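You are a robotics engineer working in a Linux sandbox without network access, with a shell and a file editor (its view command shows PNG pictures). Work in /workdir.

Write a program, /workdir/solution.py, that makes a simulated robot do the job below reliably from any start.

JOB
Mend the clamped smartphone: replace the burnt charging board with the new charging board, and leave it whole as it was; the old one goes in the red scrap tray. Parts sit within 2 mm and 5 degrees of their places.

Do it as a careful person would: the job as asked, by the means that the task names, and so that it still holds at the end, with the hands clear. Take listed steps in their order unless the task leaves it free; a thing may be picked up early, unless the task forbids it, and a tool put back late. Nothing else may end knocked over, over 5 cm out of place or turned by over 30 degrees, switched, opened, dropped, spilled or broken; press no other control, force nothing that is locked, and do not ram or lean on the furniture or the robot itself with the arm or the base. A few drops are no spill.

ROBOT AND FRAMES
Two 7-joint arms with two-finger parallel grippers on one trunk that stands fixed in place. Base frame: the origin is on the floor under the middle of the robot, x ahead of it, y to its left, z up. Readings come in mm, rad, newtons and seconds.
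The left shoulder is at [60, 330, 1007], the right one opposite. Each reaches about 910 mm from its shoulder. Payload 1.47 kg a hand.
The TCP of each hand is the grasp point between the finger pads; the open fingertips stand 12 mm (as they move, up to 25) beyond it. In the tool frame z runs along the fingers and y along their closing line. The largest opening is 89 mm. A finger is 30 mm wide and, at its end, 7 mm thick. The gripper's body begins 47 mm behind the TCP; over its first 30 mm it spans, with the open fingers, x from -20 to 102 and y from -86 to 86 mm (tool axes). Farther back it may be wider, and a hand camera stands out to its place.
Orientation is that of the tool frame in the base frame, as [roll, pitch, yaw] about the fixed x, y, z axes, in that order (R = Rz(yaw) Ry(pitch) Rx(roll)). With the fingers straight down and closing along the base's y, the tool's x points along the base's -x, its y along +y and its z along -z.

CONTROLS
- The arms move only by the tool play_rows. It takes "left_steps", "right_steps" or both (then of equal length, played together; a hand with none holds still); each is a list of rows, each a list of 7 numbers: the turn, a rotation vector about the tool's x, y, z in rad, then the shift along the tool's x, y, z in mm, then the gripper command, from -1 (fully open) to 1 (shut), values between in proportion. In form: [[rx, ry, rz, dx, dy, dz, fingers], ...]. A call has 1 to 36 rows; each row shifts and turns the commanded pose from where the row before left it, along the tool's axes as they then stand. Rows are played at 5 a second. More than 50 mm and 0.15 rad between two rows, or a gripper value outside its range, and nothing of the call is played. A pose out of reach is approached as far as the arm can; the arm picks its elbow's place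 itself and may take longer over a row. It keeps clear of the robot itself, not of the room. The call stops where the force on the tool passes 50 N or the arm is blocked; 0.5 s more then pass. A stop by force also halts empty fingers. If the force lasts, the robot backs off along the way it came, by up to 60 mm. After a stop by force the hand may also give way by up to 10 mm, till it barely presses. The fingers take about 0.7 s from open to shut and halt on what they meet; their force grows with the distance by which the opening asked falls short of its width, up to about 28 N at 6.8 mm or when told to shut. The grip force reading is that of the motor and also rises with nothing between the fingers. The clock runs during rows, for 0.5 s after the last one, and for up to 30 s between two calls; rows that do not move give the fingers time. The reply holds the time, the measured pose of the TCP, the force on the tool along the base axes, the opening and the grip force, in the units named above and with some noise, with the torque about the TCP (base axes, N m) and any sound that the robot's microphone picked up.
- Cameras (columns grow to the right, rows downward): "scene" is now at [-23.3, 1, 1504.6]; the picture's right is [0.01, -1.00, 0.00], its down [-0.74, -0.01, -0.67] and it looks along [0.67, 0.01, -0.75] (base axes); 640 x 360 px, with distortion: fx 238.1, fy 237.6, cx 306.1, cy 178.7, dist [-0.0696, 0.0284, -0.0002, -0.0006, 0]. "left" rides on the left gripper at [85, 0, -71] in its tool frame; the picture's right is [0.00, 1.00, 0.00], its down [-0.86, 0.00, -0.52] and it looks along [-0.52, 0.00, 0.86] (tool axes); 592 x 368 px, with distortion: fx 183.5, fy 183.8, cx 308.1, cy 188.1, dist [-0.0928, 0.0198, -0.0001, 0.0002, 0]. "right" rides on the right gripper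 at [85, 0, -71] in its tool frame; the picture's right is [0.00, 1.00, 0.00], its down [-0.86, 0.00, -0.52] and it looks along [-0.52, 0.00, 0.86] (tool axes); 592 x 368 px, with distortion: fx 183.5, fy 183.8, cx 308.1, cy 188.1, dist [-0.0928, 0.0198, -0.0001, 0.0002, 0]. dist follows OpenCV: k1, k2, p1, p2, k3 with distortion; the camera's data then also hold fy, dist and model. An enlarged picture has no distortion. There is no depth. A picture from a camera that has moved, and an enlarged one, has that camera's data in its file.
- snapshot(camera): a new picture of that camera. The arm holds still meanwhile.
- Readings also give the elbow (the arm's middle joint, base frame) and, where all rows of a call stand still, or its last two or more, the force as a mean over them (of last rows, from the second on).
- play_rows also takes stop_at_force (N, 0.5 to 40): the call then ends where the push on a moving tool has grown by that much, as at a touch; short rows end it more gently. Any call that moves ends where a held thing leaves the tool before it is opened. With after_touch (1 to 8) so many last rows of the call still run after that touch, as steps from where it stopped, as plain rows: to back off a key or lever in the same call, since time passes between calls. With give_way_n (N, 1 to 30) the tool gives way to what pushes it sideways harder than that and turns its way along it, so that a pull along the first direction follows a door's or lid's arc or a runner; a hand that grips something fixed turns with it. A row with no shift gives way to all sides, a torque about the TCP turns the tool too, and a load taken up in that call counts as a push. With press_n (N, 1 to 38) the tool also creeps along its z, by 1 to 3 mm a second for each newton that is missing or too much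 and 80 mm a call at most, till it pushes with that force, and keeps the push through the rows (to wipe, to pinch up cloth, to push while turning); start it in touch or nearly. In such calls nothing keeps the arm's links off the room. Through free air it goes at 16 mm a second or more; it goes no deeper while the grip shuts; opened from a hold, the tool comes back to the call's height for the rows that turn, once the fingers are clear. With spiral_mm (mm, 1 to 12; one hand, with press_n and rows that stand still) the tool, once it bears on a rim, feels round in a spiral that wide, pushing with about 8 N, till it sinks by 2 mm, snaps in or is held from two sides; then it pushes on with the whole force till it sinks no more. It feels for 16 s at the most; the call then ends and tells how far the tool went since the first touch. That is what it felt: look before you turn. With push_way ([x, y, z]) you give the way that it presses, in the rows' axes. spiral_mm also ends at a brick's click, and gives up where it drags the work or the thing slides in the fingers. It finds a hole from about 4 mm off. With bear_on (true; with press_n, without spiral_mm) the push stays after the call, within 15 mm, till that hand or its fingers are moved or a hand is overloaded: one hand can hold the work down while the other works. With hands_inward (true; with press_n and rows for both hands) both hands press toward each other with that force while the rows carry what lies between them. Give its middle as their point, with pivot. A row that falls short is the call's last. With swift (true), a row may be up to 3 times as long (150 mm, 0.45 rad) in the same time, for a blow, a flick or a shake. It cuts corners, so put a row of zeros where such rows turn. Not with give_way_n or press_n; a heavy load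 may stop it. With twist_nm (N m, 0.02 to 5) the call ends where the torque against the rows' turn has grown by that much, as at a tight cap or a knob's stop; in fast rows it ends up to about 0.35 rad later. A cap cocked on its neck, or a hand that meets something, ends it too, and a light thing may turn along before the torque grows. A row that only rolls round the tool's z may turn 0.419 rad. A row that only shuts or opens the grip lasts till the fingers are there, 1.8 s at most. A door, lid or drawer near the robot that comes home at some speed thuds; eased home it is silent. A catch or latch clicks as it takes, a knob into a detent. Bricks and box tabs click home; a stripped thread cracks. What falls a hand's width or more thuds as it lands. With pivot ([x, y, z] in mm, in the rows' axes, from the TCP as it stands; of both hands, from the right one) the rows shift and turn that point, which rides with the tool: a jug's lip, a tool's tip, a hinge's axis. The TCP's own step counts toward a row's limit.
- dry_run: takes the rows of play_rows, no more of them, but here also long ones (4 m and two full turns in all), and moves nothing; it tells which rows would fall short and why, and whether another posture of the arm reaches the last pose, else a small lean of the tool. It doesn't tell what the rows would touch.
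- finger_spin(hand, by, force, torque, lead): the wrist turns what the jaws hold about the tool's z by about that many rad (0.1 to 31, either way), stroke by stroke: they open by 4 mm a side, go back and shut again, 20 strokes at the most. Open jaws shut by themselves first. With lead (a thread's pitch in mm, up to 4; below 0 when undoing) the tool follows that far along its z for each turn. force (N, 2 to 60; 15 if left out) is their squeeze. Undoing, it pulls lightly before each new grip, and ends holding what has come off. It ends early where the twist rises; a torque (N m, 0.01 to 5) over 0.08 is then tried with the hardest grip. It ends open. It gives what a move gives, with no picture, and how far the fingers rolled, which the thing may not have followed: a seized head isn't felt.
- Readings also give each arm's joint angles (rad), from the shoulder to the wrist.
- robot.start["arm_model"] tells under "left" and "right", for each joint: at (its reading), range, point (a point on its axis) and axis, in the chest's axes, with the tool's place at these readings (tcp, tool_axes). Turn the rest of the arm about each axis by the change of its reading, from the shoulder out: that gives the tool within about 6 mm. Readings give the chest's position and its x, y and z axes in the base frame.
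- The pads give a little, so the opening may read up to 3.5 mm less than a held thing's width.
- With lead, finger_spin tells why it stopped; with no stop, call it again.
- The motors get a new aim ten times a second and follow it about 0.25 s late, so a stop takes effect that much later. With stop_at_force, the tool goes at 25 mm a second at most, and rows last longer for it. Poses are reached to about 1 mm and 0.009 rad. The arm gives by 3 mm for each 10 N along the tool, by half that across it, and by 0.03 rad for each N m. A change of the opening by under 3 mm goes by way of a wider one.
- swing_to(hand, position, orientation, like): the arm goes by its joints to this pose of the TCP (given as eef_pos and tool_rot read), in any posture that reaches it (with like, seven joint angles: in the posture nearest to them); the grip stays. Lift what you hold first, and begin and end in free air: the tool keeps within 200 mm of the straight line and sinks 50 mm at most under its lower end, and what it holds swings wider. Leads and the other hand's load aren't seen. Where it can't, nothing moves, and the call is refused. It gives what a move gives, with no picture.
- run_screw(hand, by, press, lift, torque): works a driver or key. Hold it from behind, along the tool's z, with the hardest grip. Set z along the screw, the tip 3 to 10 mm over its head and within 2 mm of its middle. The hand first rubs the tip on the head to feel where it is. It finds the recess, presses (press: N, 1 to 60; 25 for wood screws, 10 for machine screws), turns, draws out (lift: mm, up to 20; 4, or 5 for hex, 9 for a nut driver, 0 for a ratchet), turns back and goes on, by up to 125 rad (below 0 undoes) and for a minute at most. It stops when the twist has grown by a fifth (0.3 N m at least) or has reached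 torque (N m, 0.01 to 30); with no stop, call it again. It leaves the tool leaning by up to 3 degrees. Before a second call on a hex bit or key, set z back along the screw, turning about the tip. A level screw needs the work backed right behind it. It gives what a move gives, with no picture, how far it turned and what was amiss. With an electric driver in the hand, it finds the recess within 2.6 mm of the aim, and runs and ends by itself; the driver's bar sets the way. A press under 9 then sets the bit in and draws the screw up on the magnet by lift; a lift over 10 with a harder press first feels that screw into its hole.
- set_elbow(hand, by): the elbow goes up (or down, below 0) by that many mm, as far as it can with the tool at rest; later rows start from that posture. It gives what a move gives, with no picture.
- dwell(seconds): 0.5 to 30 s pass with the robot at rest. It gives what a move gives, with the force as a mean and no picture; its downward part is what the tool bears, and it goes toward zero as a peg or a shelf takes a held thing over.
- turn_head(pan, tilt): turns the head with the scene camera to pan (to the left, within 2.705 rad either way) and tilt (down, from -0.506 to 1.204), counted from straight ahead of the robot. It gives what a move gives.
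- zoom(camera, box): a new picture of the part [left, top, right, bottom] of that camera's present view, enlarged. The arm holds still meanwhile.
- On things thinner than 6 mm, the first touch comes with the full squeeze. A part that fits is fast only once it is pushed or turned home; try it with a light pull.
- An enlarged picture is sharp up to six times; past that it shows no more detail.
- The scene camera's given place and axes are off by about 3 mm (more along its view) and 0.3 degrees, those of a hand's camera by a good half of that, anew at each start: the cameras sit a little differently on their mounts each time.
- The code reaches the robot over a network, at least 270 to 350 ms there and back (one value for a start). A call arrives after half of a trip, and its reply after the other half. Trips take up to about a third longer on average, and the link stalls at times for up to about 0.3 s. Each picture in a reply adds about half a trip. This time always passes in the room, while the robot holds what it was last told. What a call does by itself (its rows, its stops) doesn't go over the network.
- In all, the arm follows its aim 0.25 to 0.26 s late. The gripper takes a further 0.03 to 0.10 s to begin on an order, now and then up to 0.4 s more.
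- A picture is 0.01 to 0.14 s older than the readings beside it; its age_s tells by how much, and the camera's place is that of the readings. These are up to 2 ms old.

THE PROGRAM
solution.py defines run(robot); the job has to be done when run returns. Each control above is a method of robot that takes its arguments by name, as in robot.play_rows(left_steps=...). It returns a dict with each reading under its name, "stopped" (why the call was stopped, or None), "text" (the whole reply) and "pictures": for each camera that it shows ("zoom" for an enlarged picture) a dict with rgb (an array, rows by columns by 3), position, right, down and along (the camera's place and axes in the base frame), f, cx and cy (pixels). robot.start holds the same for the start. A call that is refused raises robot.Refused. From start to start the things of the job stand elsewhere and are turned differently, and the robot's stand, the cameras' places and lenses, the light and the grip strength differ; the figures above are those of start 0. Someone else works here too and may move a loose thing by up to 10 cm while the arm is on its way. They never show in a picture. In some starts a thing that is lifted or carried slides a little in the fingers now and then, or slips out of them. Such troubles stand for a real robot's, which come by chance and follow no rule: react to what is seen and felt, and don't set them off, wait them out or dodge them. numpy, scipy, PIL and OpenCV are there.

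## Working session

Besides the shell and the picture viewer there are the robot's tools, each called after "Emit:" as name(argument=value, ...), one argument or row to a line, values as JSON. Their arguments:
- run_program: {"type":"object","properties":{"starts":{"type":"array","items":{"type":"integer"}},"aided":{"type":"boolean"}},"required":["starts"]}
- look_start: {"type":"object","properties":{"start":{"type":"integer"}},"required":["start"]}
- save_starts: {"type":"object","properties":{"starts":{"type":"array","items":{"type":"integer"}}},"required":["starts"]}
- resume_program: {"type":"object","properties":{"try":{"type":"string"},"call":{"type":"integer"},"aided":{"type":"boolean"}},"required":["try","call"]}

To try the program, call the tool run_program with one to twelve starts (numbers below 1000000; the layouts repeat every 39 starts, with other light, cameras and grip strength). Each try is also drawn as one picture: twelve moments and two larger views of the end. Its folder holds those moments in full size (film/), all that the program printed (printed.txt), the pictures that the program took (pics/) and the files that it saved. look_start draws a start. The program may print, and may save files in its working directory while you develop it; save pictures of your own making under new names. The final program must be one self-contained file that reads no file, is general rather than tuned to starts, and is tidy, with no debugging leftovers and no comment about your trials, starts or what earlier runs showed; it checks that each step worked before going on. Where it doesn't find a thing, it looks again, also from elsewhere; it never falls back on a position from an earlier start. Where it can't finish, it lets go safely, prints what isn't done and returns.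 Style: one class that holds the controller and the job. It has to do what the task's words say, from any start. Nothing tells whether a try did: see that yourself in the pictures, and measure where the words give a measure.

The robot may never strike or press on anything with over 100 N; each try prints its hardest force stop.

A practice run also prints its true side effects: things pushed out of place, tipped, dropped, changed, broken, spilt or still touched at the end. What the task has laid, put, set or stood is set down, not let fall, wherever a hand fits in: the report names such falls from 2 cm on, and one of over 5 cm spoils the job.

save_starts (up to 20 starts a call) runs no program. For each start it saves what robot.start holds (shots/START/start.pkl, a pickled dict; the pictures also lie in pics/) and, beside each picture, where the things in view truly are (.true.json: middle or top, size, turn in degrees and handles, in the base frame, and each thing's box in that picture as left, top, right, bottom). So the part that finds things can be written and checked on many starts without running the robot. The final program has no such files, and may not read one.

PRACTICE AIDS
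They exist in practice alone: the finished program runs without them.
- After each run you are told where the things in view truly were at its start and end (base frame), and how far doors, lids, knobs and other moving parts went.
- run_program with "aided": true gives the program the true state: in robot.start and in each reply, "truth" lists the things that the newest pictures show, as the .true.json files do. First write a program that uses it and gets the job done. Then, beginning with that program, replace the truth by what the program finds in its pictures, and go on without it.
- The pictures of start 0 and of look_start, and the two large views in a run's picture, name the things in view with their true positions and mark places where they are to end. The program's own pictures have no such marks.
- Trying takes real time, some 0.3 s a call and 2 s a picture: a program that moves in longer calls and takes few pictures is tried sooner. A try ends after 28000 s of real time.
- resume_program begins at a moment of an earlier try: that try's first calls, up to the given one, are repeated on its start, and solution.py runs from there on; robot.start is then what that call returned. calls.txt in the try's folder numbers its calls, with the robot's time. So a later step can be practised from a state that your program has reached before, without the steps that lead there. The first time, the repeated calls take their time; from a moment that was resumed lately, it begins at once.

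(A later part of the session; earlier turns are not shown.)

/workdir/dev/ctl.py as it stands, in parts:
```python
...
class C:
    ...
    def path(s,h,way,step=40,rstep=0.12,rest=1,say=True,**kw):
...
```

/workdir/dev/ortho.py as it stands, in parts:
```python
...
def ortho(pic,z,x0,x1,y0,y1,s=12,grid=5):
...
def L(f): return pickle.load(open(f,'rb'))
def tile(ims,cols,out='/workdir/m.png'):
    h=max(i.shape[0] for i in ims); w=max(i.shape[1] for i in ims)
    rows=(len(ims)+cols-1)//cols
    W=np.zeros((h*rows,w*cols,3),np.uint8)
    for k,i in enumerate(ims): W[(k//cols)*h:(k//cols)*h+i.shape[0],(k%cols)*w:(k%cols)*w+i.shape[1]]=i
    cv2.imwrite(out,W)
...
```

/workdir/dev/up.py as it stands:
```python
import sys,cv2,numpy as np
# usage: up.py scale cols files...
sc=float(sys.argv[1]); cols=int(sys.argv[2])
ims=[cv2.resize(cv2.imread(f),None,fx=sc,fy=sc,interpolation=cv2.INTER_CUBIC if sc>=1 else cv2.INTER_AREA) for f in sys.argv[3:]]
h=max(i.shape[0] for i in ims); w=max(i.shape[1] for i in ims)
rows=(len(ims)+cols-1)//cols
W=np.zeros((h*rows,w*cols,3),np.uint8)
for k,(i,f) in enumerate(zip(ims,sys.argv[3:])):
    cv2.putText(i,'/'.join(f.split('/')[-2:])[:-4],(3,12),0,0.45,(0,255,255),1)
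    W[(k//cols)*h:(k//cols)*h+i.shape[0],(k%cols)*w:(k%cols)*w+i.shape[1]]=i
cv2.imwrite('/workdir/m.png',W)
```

```bash
cd /workdir && cat solution.py && cat dev/cal0.py && ls runs/010_start0 && cat shots/0/pics/000_scene.true.json
```

```text
import numpy as np, cv2, pickle, json
from scipy.spatial.transform import Rotation as Rot
np.set_printoptions(suppress=True,precision=2,linewidth=200)
def down(yaw=0.0):
    return Rot.from_euler('z',yaw).as_matrix() @ np.diag([-1.0,1.0,-1.0])
def tip(gap): return 25.3-54.7+np.sqrt(54.7**2-(gap/2-9)**2)
def proj(pic,P):
    P=np.atleast_2d(P)-pic['position']
    x=P@pic['right']/(P@pic['along']); y=P@pic['down']/(P@pic['along'])
    if 'dist' in pic and pic['dist'] is not None:
        k1,k2,p1,p2,k3=pic['dist']; r2=x*x+y*y; k=1+k1*r2+k2*r2**2+k3*r2**3
        x,y=x*k+2*p1*x*y+p2*(r2+2*x*x), y*k+p1*(r2+2*y*y)+2*p2*x*y
    return np.c_[pic['cx']+pic['f']*x,pic['cy']+pic.get('fy',pic['f'])*y]
class C:
    def __init__(s, robot):
        s.r=robot; s.last=robot.start; s.g={'left':-1.0,'right':-1.0}
        s.aim={h:s.pose(h) for h in s.g}
        s.cal={}
        for h in s.g:
            if h in robot.start.get('pictures',{}):
                st=robot.start['pictures'][h]; p,R=s.pose(h)
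                s.cal[h]=(st,R.T@(st['position']-p),[R.T@st[k] for k in('right','down','along')])
    def pose(s,h):
        return np.array(s.last[h+'_eef_pos'],float), Rot.from_euler('xyz',s.last[h+'_tool_rot']).as_matrix()
    def path(s,h,way,step=40,rstep=0.12,rest=1,say=True,**kw):
        p0,R0=s.aim[h]; rows=[]
        for p,R in way:
            p=np.array(p,float); R=R0 if R is None else R
            rv=Rot.from_matrix(R0.T@R).as_rotvec()
            n=int(max(1,np.ceil(np.linalg.norm(p-p0)/step),np.ceil(np.linalg.norm(rv)/rstep)))
            Rc=R0
            for i in range(n):
                rows.append([float(x) for x in [*(rv/n),*(Rc.T@(p-p0)/n),s.g[h]]])
                Rc=Rc@Rot.from_rotvec(rv/n).as_matrix()
            p0,R0=p,R
        rows+=[[0,0,0,0,0,0,s.g[h]]]*rest
        for i in range(0,len(rows),36):
            s.last=s.r.play_rows(**{h+'_steps':rows[i:i+36]},**kw)
            if s.last['stopped']: break
        s.aim[h]=(p0,R0)
        if s.last['stopped'] or np.linalg.norm(s.pose(h)[0]-p0)>4: s.aim[h]=(s.pose(h)[0],R0)
        if say: s.say(h,f'to {p0}')
        return s.last
    def say(s,h,t):
        L=s.last
        extra=[l for l in L['text'].split('\n') if not l.startswith(('left','right','clock','chest','head'))]
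        print(L['clock'],t,'->',L[h+'_eef_pos'],L[h+'_tool_rot'],'F',L[h+'_ft_force'],'T',L[h+'_torque'],'gap',L[h+'_finger_gap'],L[h+'_grip_force'],extra)
    def move(s,h,p,R=None,**kw): return s.path(h,[(p,R)],**kw)
    def settle(s,h,p,R=None,tol=0.3):
        p=np.array(p,float); s.move(h,p,R,say=False); errs=[]
        for i in range(8):
            e=p-s.pose(h)[0]; errs.append(round(float(np.linalg.norm(e[:2])),2))
            if np.linalg.norm(e[:2])<tol: break
            q=s.aim[h][0]+0.6*e
            s.path(h,[(q+[0,0,2.5],None),(q,None)],say=False)
        R=s.aim[h][1]
        s.say(h,f'settle {p} {errs}')
        return s.aim[h][0]-s.pose(h)[0]
    def fingers(s,h,gap,n=4):
        s.g[h]=float(np.clip(1-gap/44.5,-1,1)); s.last=s.r.play_rows(**{h+'_steps':[[0,0,0,0,0,0,s.g[h]]]*n}); s.say(h,f'fingers {gap}')
    def rel(s,h,d,**kw): return s.move(h,s.aim[h][0]+np.array(d,float),**kw)
    def save(s,name,pic,h=None):
        cv2.imwrite(name+'.png',pic['rgb'][:,:,::-1])
        if h in s.g: pic=dict(pic,tcp=s.pose(h),gap=s.last[h+'_finger_gap'])
        pickle.dump(pic,open(name+'.pkl','wb'))
    def look(s,cam,P,half,name):
        if cam not in s.cal:
            st=s.r.snapshot(camera=cam)['pictures'][cam]; p,R=s.pose(cam)
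            s.cal[cam]=(st,R.T@(st['position']-p),[R.T@st[k] for k in('right','down','along')])
        st,o,ax=s.cal[cam]; p,R=s.pose(cam)
        pic=dict(st); pic['position']=p+R@o
        for k,a in zip(('right','down','along'),ax): pic[k]=R@a
        u=proj(pic,np.array(P,float))[0]
        z=s.r.zoom(camera=cam,box=[int(b) for b in [max(0,u[0]-half),max(0,u[1]-half*0.62),min(591,u[0]+half),min(367,u[1]+half*0.62)]])
        s.save(name,z['pictures']['zoom'],cam)
        if 'truth' in z: print([(t['name'][:9],t['centre'],t['yaw'],t['tilt'],t['foot_top_z']) for t in z['truth'] if t['name'][:3] in('new','ste','bla','bur')])
def run(robot):
    c=C(robot)
    T={t['name']:t for t in robot.start['truth']}
    ph=np.array(T['burnt charging board']['centre'])*[1,1,0]+[0,0,760]
    nb=np.array(T['new charging board']['centre'])
    c.move('left',[380,380,1050],down()); c.move('right',[380,-380,1050],down())
    sc=robot.snapshot(camera='scene')['pictures']['scene']; c.save('scene',sc)
    for i,y in enumerate((-330,-60,210)):
        u=proj(sc,np.array([650.,y,740]))[0]
        c.save(f'sz{i}',robot.zoom(camera='scene',box=[int(u[0]-53),int(u[1]-30),int(u[0]+53),int(u[1]+30)])['pictures']['zoom'])
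    h='right' if ph[1]<0 else 'left'; s=-1 if h=='right' else 1
    c.fingers(h,70)
    c.move(h,[540,ph[1],980],down())
    P=ph+[10,-6,5]
    def view(name,h,P,yaw,tcp,tilt=0,half=60):
        R=Rot.from_euler('y',tilt).as_matrix()@down(yaw)
        c.move(h,P+tcp,R,rest=2); print(c.last[h+'_joint angles'],c.last[h+'_elbow']); c.look(h,P,half,name)
    view('c0',h,P,0,[-20,0,130],half=50)
    view('c1',h,P,0,[0,0,50])
    view('c2',h,P,0,[-10,0,60],tilt=-0.35)
    view('c3',h,P,s*np.pi/2,[0,0,50])
    view('c4',h,P,s*np.pi/2,[0,s*70,50],half=70)
    c.look(h,ph+[60,0,0],130,'w0')
    view('c5',h,P,s*np.pi*0.95,[-60,0,50],half=70)
    c.move(h,P+[-40,0,100],down(s*np.pi/2))
    c.move(h,P+[-20,0,100],down(0)); c.look(h,ph+[60,0,0],110,'w1')
    g='right' if nb[1]<0 else 'left'
    if g!=h:
        c.move(h,[540,ph[1],980],down()); c.move(h,[380,s*380,1050],down()); h=g; s=-s
        c.fingers(h,70); c.move(h,[540,nb[1],980],down())
    d=min(0,690-np.linalg.norm(nb[:2]-[60,s*330]))
    view('n0',h,nb,0,[d-15,0,110],half=55)
    view('n1',h,nb,s*np.pi/2,[d-15,s*70,80],half=80)
    view('n2',h,nb,s*np.pi/2,[d-15,0,80],half=60)
    pickle.dump(T,open('truth.pkl','wb'))
import sys;sys.path.insert(0,'dev')
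from ortho import *
from scipy.optimize import least_squares
from scipy.spatial.transform import Rotation as Rot
from scipy.ndimage import map_coordinates
pics=[L(f) for f in ['runs/004_start0/a0.pkl','runs/004_start0/a4.pkl','runs/004_start0/a5.pkl','runs/004_start0/a7.pkl','runs/002_start0/r1z.pkl','runs/002_start0/r2z.pkl','runs/005_start0/ft.pkl']]
def quad(pic):
    im=pic['rgb'].astype(np.float32)
    y=np.minimum(im[...,0],im[...,1])-im[...,2]
    m=((y>60)&(im[...,1]>0.68*im[...,0])).astype(np.uint8)
    n,lab,st,ce=cv2.connectedComponentsWithStats(m)
    idx=np.argsort(-st[1:,4])[:2]+1
    out=[]
    for i in idx:
        lv=np.median(y[lab==i]); 
        big=cv2.dilate((lab==i).astype(np.uint8),np.ones((7,7)))
        S=4
        yy=cv2.resize(y*big,None,fx=S,fy=S,interpolation=cv2.INTER_LINEAR)
        c=max(cv2.findContours((yy>lv/2).astype(np.uint8),0,1)[0],key=len)[:,0]
        out.append(((c+0.5)/S-0.5)[::6])
    return out
C=[quad(p) for p in pics]
def fix(pic,x):
    A=np.array([pic['right'],pic['down'],pic['along']])
    A2=Rot.from_rotvec(x[3:6]).as_matrix()@A
    return dict(pic,position=pic['position']+A.T@x[:3],right=A2[0],down=A2[1],along=A2[2])
def back(pic,uv,z):
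    d=pic['along']+np.outer((uv[:,0]-pic['cx'])/pic['f'],pic['right'])+np.outer((uv[:,1]-pic['cy'])/pic['f'],pic['down'])
    return pic['position']+d*((z-pic['position'][2])/d[:,2])[:,None]
def res(x,per=False):
    r=[]
    for pic,cs in zip(pics,C):
        q=fix(pic,x)
        for k,c in enumerate(cs):
            cx,cy,cz,w,h=x[7+5*k:12+5*k]
            P=back(q,c,cz)[:,:2]-[cx,cy]
            a=x[6];P=P@np.array([[np.cos(a),-np.sin(a)],[np.sin(a),np.cos(a)]])
            e=np.maximum(abs(P[:,0])-w/2,abs(P[:,1])-h/2)
            r.append(e)
            if per: print(k,np.round((P.max(0)+P.min(0))/2,2),np.round(e.std(),3))
    r.append(x[:3]/3*0.3); r.append(x[3:6]/0.005*0.3)
    return np.concatenate(r)
x0=np.array([0,0,0,0,0,0,0,632,-79,766,10.4,11.6,634,-52,766,6,8.])
s=least_squares(res,x0,x_scale=[1,1,1,.01,.01,.01,.01]+[1]*10)
np.set_printoptions(suppress=True,precision=4)
print(s.x); res(s.x,True)
np.save('dev/cal_s0_right.npy',s.x[:6])
c0.pkl
c0.png
c1.pkl
c1.png
c2.pkl
c2.png
c3.pkl
c3.png
c4.pkl
c4.png
c5.pkl
c5.png
calls.txt
film
film.png
n0.pkl
n0.png
n1.pkl
n1.png
n2.pkl
n2.png
pics
printed.txt
scene.pkl
scene.png
solution.py
sz0.pkl
sz0.png
sz1.pkl
sz1.png
sz2.pkl
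sz2.png
truth.pkl
w0.pkl
w0.png
w1.pkl
w1.png
{"time_s": 0.0, "things": [{"name": "new charging board", "centre": [566.0, -270.0, 743.0], "size": [64.0, 24.0, 6.0], "yaw": 131.0, "tilt": 0, "foot_top_z": [740.0, 746.0], "box": [368, 190, 382, 202]}, {"name": "steel flex clip", "centre": [632.0, -51.0, 764.0], "size": [14.0, 24.0, 4.0], "yaw": -90.0, "tilt": 0, "foot_top_z": [761.0, 766.0]}, {"name": "black ringer module", "centre": [629.0, -79.0, 764.0], "size": [27.0, 32.0, 5.0], "yaw": -90.0, "tilt": 0, "foot_top_z": [761.0, 766.0], "box": [324, 177, 331, 184]}, {"name": "burnt charging board", "centre": [620.0, -60.0, 763.0], "size": [64.0, 24.0, 6.0], "yaw": -90.0, "tilt": 0, "foot_top_z": [760.0, 766.0], "box": [315, 180, 330, 185]}, {"name": "scrap", "top": [670.0, 210.0, 744.0], "size": [104.0, 79.0], "yaw": -90.0}, {"name": "red scrap tray", "centre": [670.0, 210.0, 750.0], "size": [110.0, 85.0, 20.0], "yaw": -90.0, "tilt": 0, "foot_top_z": [740.0, 760.0], "box": [245, 167, 273, 184]}, {"name": "board rest", "centre": [650.0, -250.0, 744.0], "size": [100.0, 24.0, 8.0], "yaw": -90.0, "tilt": 0, "foot_top_z": [740.0, 748.0], "box": [355, 177, 379, 183]}, {"name": "battery drawer", "centre": [689.0, 492.0, 1017.0], "handles": [[597.0, 492.0, 1018.0]], "moves": "slides", "axis": [-1.0, 0.0, 0.0], "now": -0.0, "shut_open": [0.0, 115.0], "box": [166, 123, 179, 138]}, {"name": "sim tray drawer", "centre": [689.0, 492.0, 955.0], "handles": [[597.0, 492.0, 956.0]], "moves": "slides", "axis": [-1.0, 0.0, 0.0], "now": 0.0, "shut_open": [0.0, 115.0], "box": [161, 137, 185, 151]}]}
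```

```bash
cd /workdir && python dev/up.py 0.8 3 runs/010_start0/{scene,sz0,sz1,sz2,c0,c1,c2,c3,c4,c5,w0,w1,n0,n1,n2}.png
```

```text
(no output)
```

View /workdir/m.png

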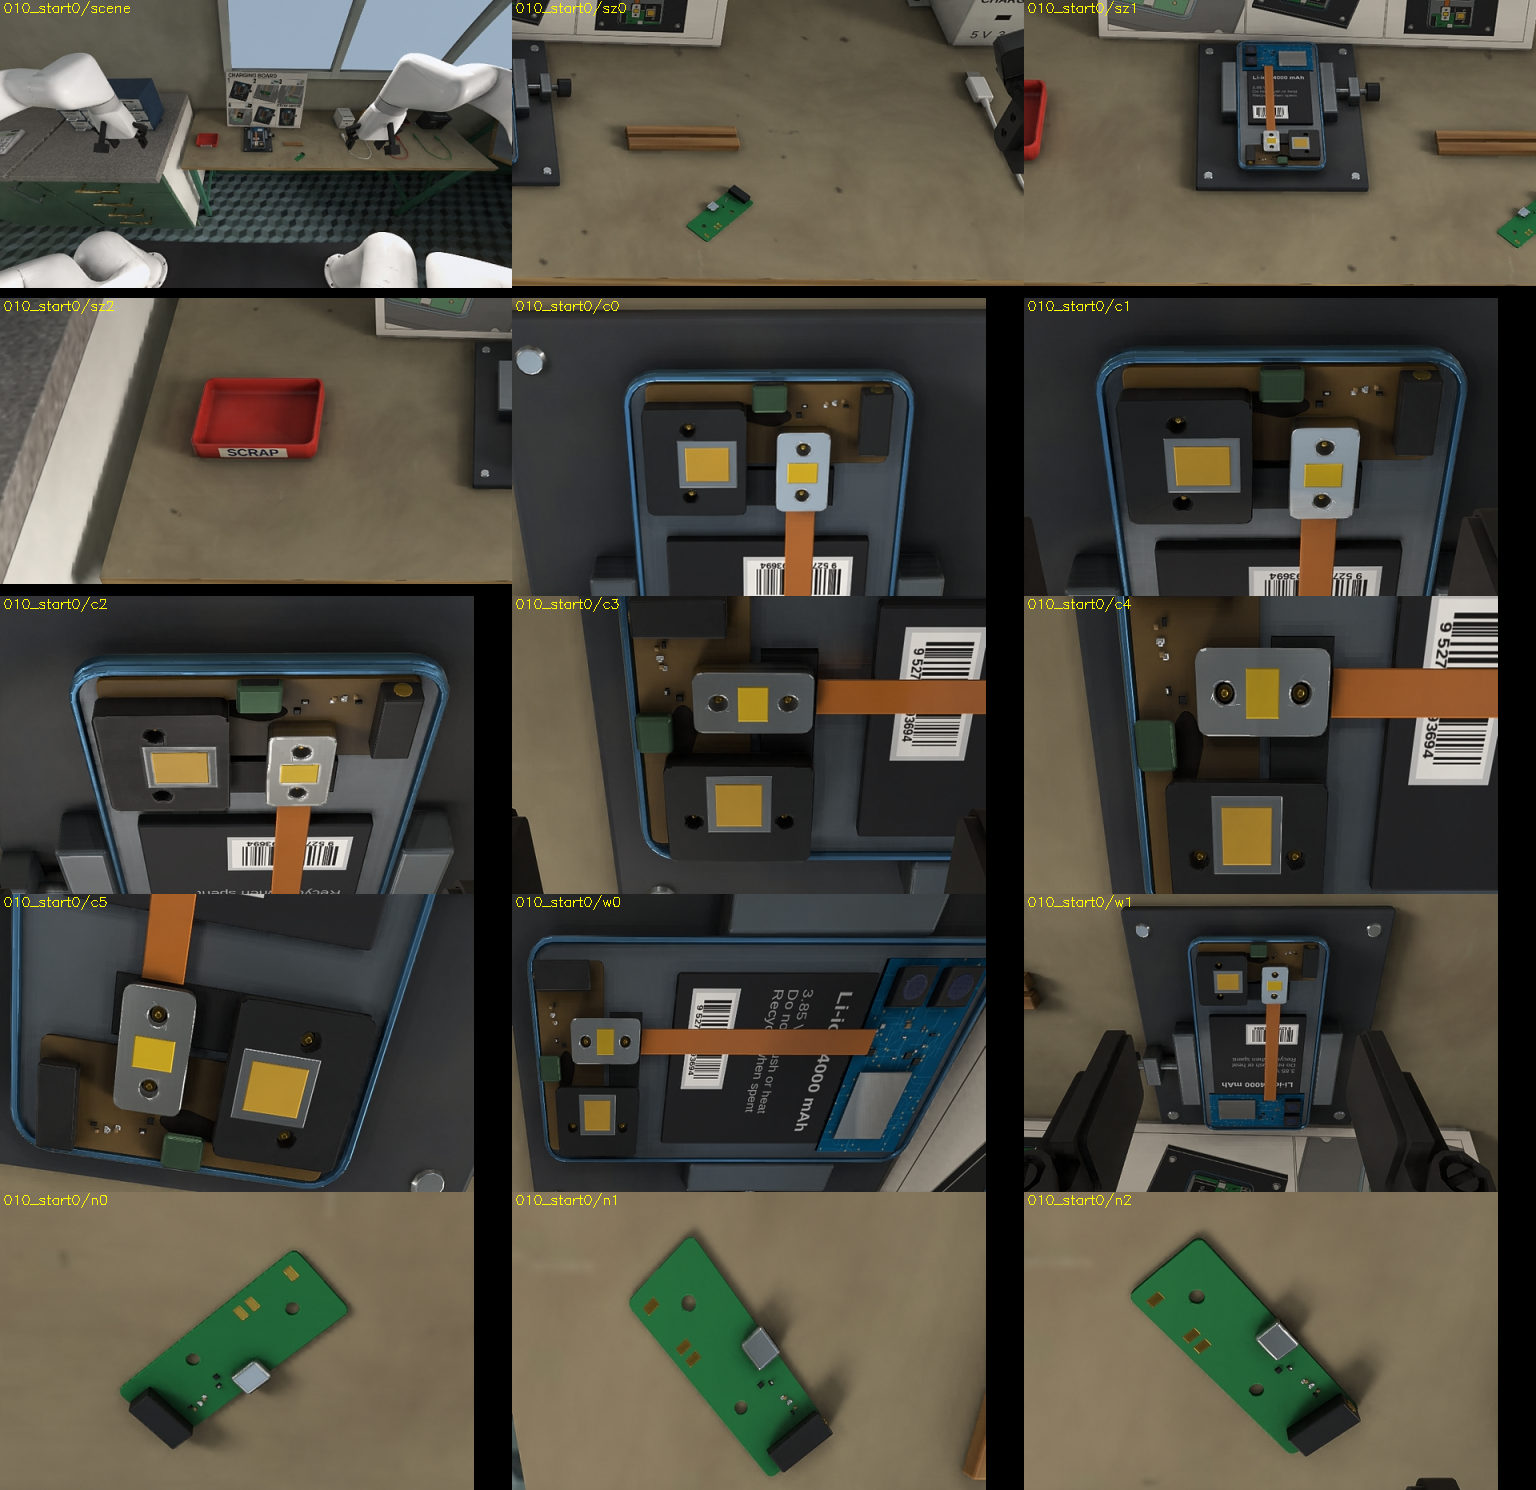

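```bash
cd /workdir && python dev/up.py 0.5 5 $(for s in 2 4 6 11 15 18 19 21 24 29 37; do echo runs/010_start$s/{sz1,c1,c3,n0,n1}.png; done | tr '\n' ' ' | cut -d' ' -f1-55)
```

```text
(no output)
```

View /workdir/m.png

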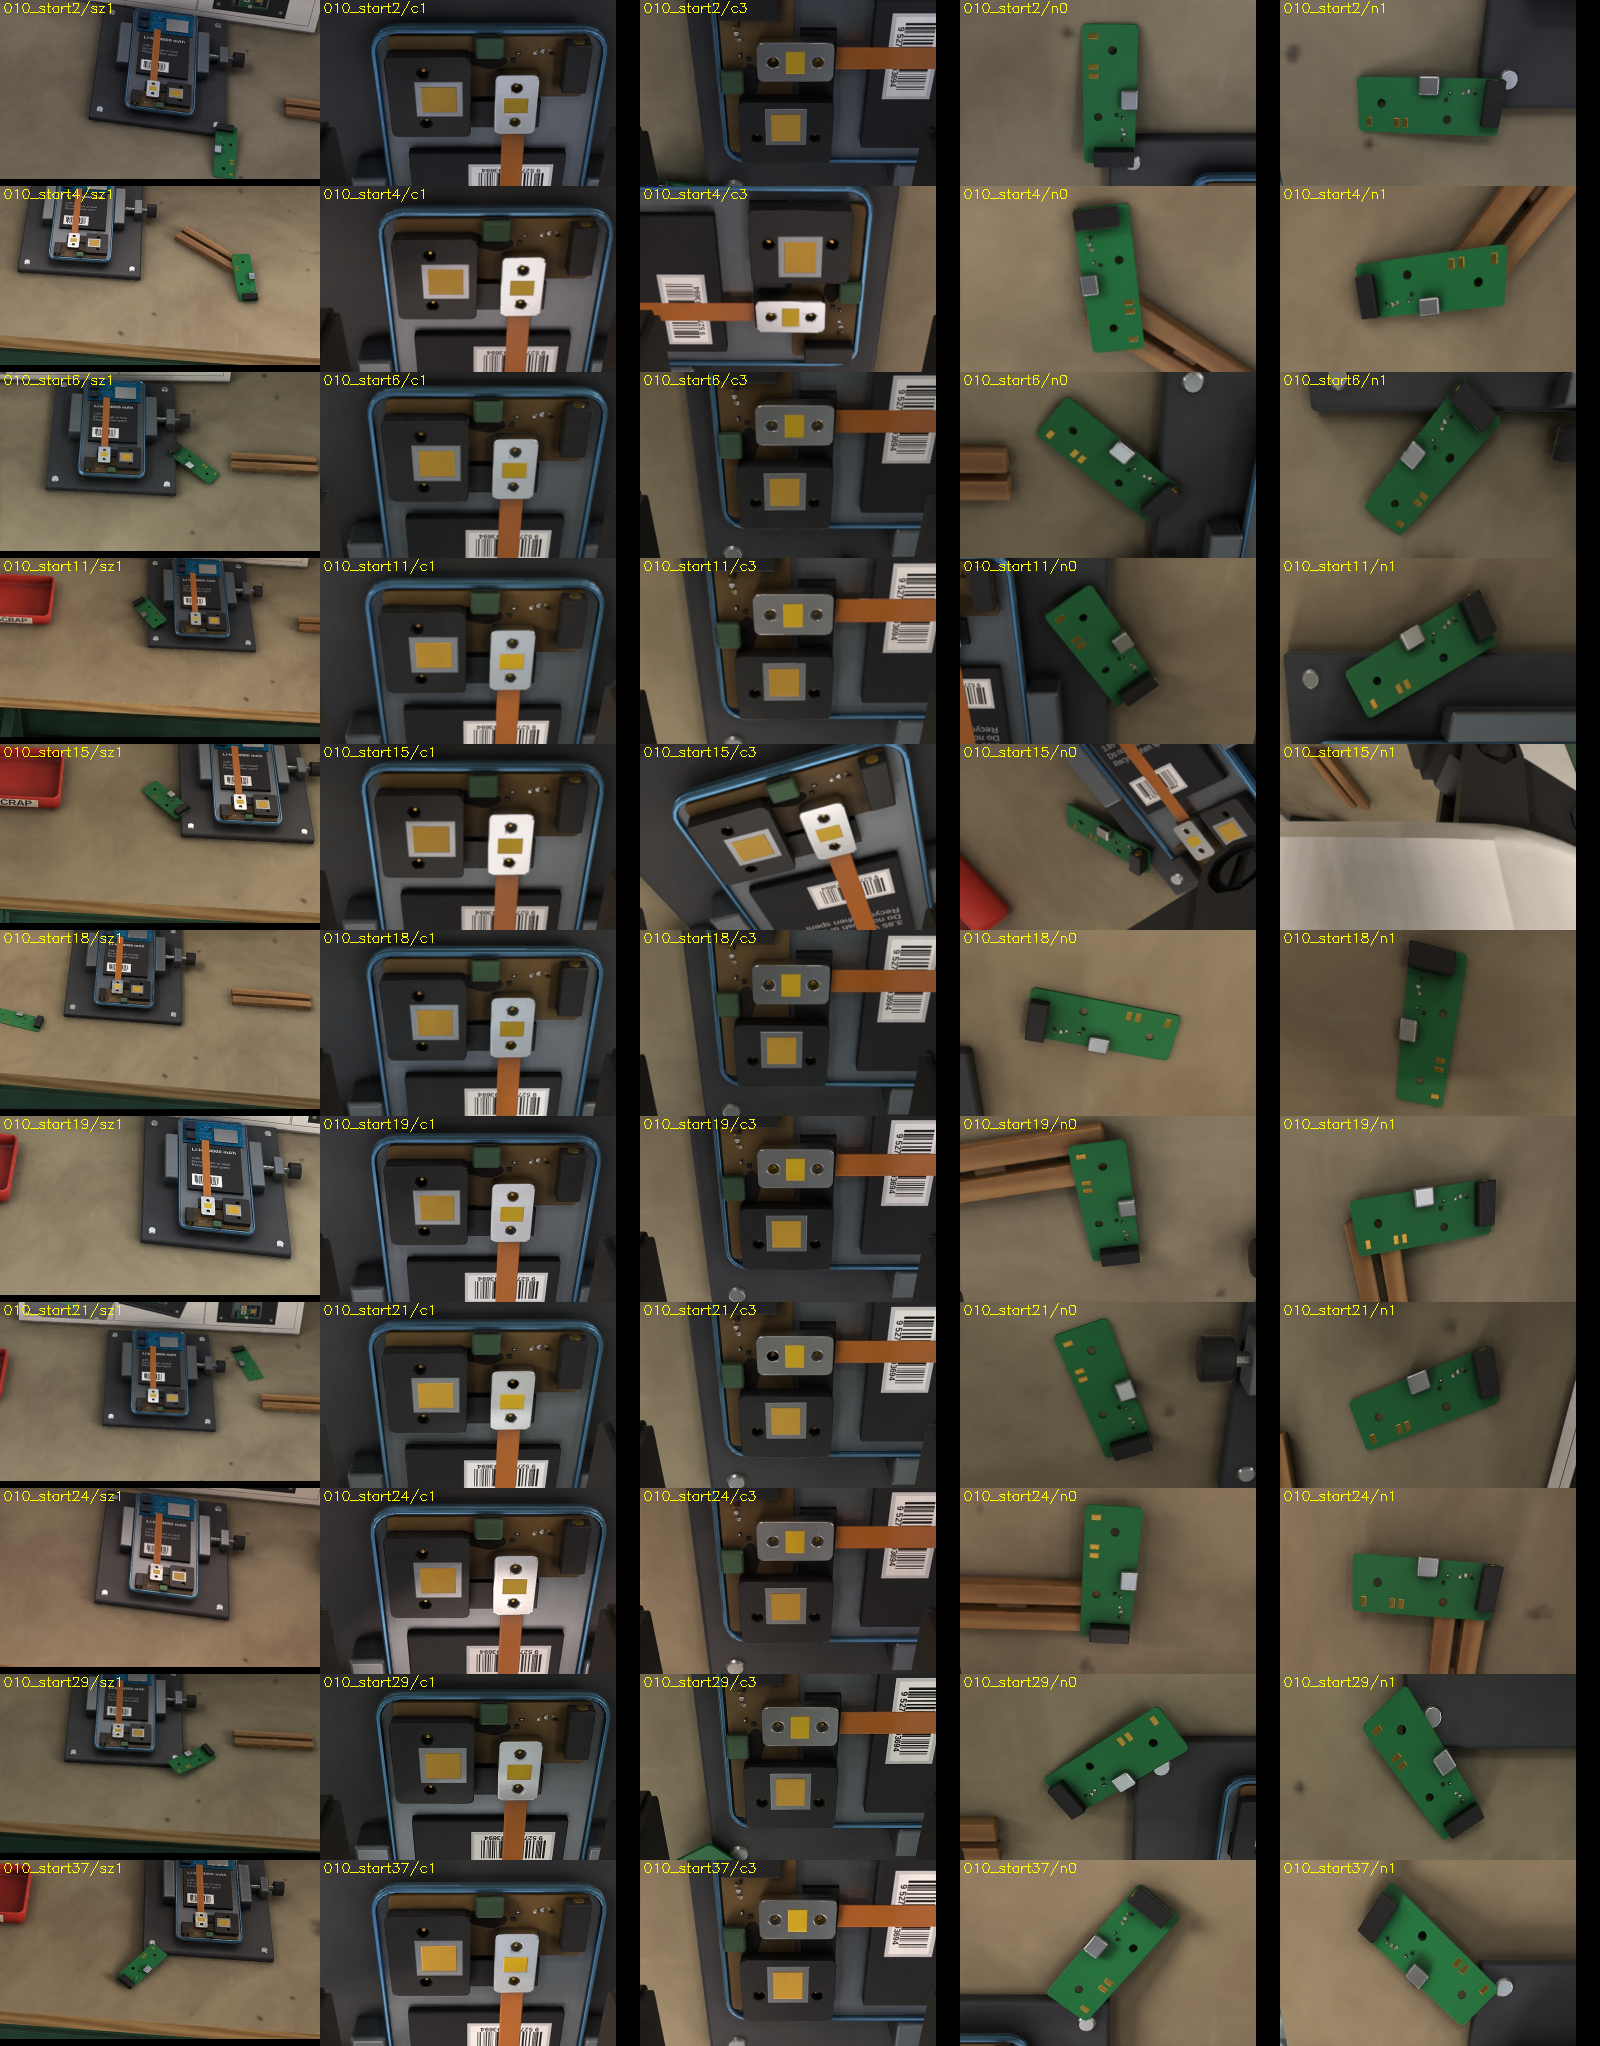

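```bash
cd /workdir && ls runs/010_start0/pics | head -8; cat runs/010_start0/pics/$(ls runs/010_start0/pics | grep json | grep -v true | sed -n 8p); echo; head -5 runs/010_start0/calls.txt | cut -c1-200
python - <<'E'
import json,numpy as np,pickle,glob
np.set_printoptions(suppress=True,precision=3,linewidth=200)
for s in range(39):
    T={}
    for f in glob.glob(f'shots/{s}/pics/*.true.json'):
        for t in json.load(open(f))['things']: T[t['name']]=t
    b=np.array(T['burnt charging board']['centre'][:2]) if 'burnt charging board' in T else np.zeros(2)
    n=T.get('new charging board'); r=T.get('board rest'); tr=T.get('red scrap tray')
    print(s,b,'new',n and (np.array(n['centre'][:2])-b,n['yaw'],n['tilt']),'rest',r and (np.array(r['centre'][:2])-b,r['yaw']),'tray',tr and np.array(tr['centre'][:2])-b)
S=pickle.load(open('shots/0/start.pkl','rb'))
print(S['arm_model']['right'])
E
grep -A1 -E "^\[" runs/010_start4/printed.txt | grep -E "^\[" | head -9
```

```text
000_left.json
000_left.png
000_right.json
000_right.png
000_scene.json
000_scene.png
003_scene.json
003_scene.png
{"position": [524.8, -67.8, 966.5], "right": [-0.0008, 1.0, 0.0029], "down": [0.8558, -0.0008, 0.5172], "along": [0.5172, 0.0029, -0.8558], "f": 1073.2, "cx": 296.5, "cy": 258.3, "age_s": 0.05}
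1 2.4 s play_rows
2 4.4 s play_rows
3 4.8 s snapshot
4 5.3 s zoom
5 5.9 s zoom
0 [620. -60.] new (array([ -54., -210.]), 131.0, 0) rest (array([  30., -190.]), -90.0) tray [ 50. 270.]
1 [620. -10.] new (array([ -34., -116.]), 72.0, 0) rest (array([  30., -190.]), -90.0) tray None
2 [620. -60.] new (array([-47., -74.]), 179.0, 9) rest (array([  30., -190.]), -90.0) tray [ 50. 270.]
3 [ 670. -110.] new (array([-93.,  -1.]), 59.0, 0) rest (array([  30., -190.]), -90.0) tray [ 50. 270.]
4 [670.  40.] new (array([ -15., -199.]), 7.0, 13) rest (array([  28., -164.]), -127.0) tray None
5 [620. -60.] new (array([ -55., -146.]), 81.0, 0) rest (array([  30., -190.]), -90.0) tray [ 50. 270.]
6 [620. -10.] new (array([ 23., -96.]), -129.0, 9) rest (array([  30., -190.]), -90.0) tray [ 50. 270.]
7 [620. -60.] new (array([ -48., -156.]), -170.0, 0) rest (array([  30., -190.]), -90.0) tray [ 50. 270.]
8 [620. -60.] new (array([ 120., -165.]), -123.0, 0) rest (array([  30., -190.]), -90.0) tray None
9 [670. -10.] new (array([-74.,  39.]), -123.0, 0) rest (array([  30., -190.]), -90.0) tray [ 50. 270.]
10 [620. -60.] new (array([-50., -95.]), 100.0, 0) rest (array([  30., -190.]), -90.0) tray [ 50. 270.]
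11 [ 670. -110.] new (array([36., 74.]), -152.0, 20) rest (array([  30., -190.]), -90.0) tray [ 50. 270.]
12 [620. -60.] new (array([ -57., -152.]), 34.0, 0) rest (array([  30., -190.]), -90.0) tray [ 50. 270.]
13 [ 670. -110.] new (array([-64., -65.]), -92.0, 0) rest (array([  30., -190.]), -90.0) tray [ 50. 270.]
14 [ 620. -110.] new (array([ 101., -168.]), 70.0, 0) rest (array([  30., -190.]), -90.0) tray [ 50. 270.]
15 [ 670. -160.] new (array([30., 92.]), 38.0, 10) rest (array([  30., -190.]), -90.0) tray None
16 [620. -60.] new (array([-77., -53.]), 82.0, 0) rest (array([  30., -190.]), -90.0) tray [ 50. 270.]
17 [620. -60.] new (array([ 113., -277.]), 151.0, 0) rest (array([  30., -190.]), -90.0) tray [ 50. 270.]
18 [670. -10.] new (array([-35., 132.]), 78.0, 0) rest (array([  30., -190.]), -90.0) tray None
19 [ 620. -110.] new (array([  61., -156.]), -173.0, 10) rest (array([  44., -206.]), -81.0) tray [ 50. 270.]
20 [620. -60.] new (array([  98., -235.]), -19.0, 0) rest (array([  30., -190.]), -90.0) tray [ 50. 270.]
21 [620. -60.] new (array([ 105., -127.]), -160.0, 0) rest (array([  30., -190.]), -90.0) tray [ 50. 270.]
22 [ 620. -160.] new (array([ -33., -137.]), 117.0, 0) rest (array([  30., -190.]), -90.0) tray [ 50. 270.]
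23 [620. -10.] new (array([  91., -124.]), -3.0, 0) rest (array([  30., -190.]), -90.0) tray [ 50. 270.]
24 [620. -60.] new (array([  90., -194.]), 176.0, 0) rest (array([ 106., -239.]), -92.0) tray [ 50. 270.]
25 [620. -10.] new (array([ 13., 138.]), -149.0, 0) rest (array([  30., -190.]), -90.0) tray [ 50. 270.]
26 [620. -10.] new (array([ -43., -139.]), -162.0, 0) rest (array([  30., -190.]), -90.0) tray [ 50. 270.]
27 [620. -60.] new (array([ -53., -186.]), -20.0, 0) rest (array([  30., -190.]), -90.0) tray [ 50. 270.]
28 [ 620. -110.] new (array([-10., 139.]), -105.0, 0) rest (array([  30., -190.]), -90.0) tray [ 50. 270.]
29 [670. -10.] new (array([-13., -85.]), 129.0, 11) rest (array([  30., -190.]), -90.0) tray [ 50. 270.]
30 [ 670. -110.] new (array([-77., -31.]), 119.0, 0) rest (array([  30., -190.]), -90.0) tray None
31 [620. -10.] new (array([  68., -304.]), -122.0, 0) rest (array([  30., -190.]), -90.0) tray [ 50. 270.]
32 [ 620. -110.] new (array([  54., -299.]), 152.0, 0) rest (array([  30., -190.]), -90.0) tray None
33 [620. -60.] new (array([ -60., -178.]), -38.0, 0) rest (array([  30., -190.]), -90.0) tray [ 50. 270.]
34 [670. -60.] new (array([-68., -95.]), 120.0, 0) rest (array([  30., -190.]), -90.0) tray [ 50. 270.]
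35 [ 620. -110.] new (array([ -49., -113.]), -172.0, 0) rest (array([  30., -190.]), -90.0) tray [ 50. 270.]
36 [ 620. -110.] new (array([  98., -139.]), 45.0, 0) rest (array([  30., -190.]), -90.0) tray [ 50. 270.]
37 [ 670. -110.] new (array([-48.,  75.]), -40.0, 8) rest (array([  30., -190.]), -90.0) tray None
38 [620. -60.] new (array([ 117., -149.]), -100.0, 0) rest (array([  30., -190.]), -90.0) tray [ 50. 270.]
{'at': [1.41791, -0.49724, -0.85992, 2.16176, -0.38083, 1.33727, -2.42723], 'range': [[-3.05433, 3.05433], [-2.02458, 2.05949], [-3.05433, 3.05433], [-0.05236, 3.15905], [-3.05433, 3.05433], [-1.65806, 3.10669], [-3.05433, 3.05433]], 'point': [[60.0, -330.0, 0.0], [60.0, -330.0, 0.0], [38.7, -468.1, 257.5], [82.6, -444.4, 273.9], [365.8, -236.9, 264.6], [365.8, -236.9, 264.6], [423.2, -187.2, 167.6]], 'axis': [[0.0, 0.0, 1.0], [-0.9883, 0.1523, 0.0], [-0.0726, -0.4714, 0.8789], [-0.5434, 0.7577, 0.3614], [0.7349, 0.6374, -0.2313], [-0.6553, 0.7554, -0.0002], [0.0002, -0.0001, -1.0]], 'slides': [False, False, False, False, False, False, False], 'tcp': [423.3, -187.2, 17.8], 'tool_axes': [[-1.0, -0.0001, -0.0002], [-0.0001, 1.0, -0.0001], [0.0002, -0.0001, -1.0]]}
[0.766, 0.853, -0.539, 1.096, 0.414, 1.293, -2.871] [257.6, 173.4, 1169.4]
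[('new charg', [655.0, -159.0, 750.0], 7.0, 13, [740.0, 761.0]), ('steel fle', [682.0, 49.0, 764.0], -90.0, 0, [761.0, 766.0]), ('black rin', [679.0, 21.0, 764.0], -90.0, 0, [761.0, 766.0]), ('burnt cha', [670.0, 40.0, 763.0], -90.0, 0, [760.0, 766.0])]
[0.703, 1.002, -0.476, 1.049, 0.431, 1.182, -2.882] [283.0, 170.9, 1123.4]
[('new charg', [655.0, -159.0, 750.0], 7.0, 13, [740.0, 761.0]), ('steel fle', [682.0, 49.0, 764.0], -90.0, 0, [761.0, 766.0]), ('black rin', [679.0, 21.0, 764.0], -90.0, 0, [761.0, 766.0]), ('burnt cha', [670.0, 40.0, 763.0], -90.0, 0, [760.0, 766.0])]
[0.984, 0.777, -0.607, 1.618, 0.415, 0.574, -2.876] [214.1, 151.5, 1185.4]
[('new charg', [655.0, -159.0, 750.0], 7.0, 13, [740.0, 761.0]), ('steel fle', [682.0, 49.0, 764.0], -90.0, 0, [761.0, 766.0]), ('black rin', [679.0, 21.0, 764.0], -90.0, 0, [761.0, 766.0]), ('burnt cha', [670.0, 40.0, 763.0], -90.0, 0, [760.0, 766.0])]
[0.82, 1.07, -0.73, 1.037, 0.658, 1.243, -1.395] [277.7, 151.3, 1112.0]
[('new charg', [655.0, -159.0, 750.0], 7.0, 13, [740.0, 761.0]), ('steel fle', [682.0, 49.0, 764.0], -90.0, 0, [761.0, 766.0]), ('black rin', [679.0, 21.0, 764.0], -90.0, 0, [761.0, 766.0]), ('burnt cha', [670.0, 40.0, 763.0], -90.0, 0, [760.0, 766.0])]
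[0.833, 0.97, -0.777, 1.272, 0.681, 1.161, -1.553] [264.2, 161.7, 1142.4]
```

```bash
cd /workdir && cat > dev/o1.py <<'E'
import sys;sys.path.insert(0,'dev')
from ortho import *
ims=[]
for s in (0,4,11,21,15,18):
    d=f'runs/010_start{s}/'; T=L(d+'truth.pkl'); c=T['burnt charging board']['centre']
    acc=None
    for i in range(3):
        p=L(d+f'sz{i}.pkl'); im=ortho(p,740,c[0]-160,c[0]+260,c[1]-400,c[1]+450,s=0.9,grid=0)
        acc=im if acc is None else np.where(acc.sum(2,keepdims=True)>0,acc,im)
    for x in range(-150,260,50): cv2.line(acc,(0,int((260-x)*.9)),(12,int((260-x)*.9)),(0,255,255)); cv2.putText(acc,str(x),(12,int((260-x)*.9)),0,.35,(0,255,255))
    for y in range(-400,450,50): cv2.line(acc,(int((450-y)*.9),0),(int((450-y)*.9),12),(0,255,255)); cv2.putText(acc,str(y),(int((450-y)*.9),20),0,.35,(0,255,255))
    ims.append(acc)
tile(ims,2)
E
python dev/o1.py
```

```text
(no output)
```

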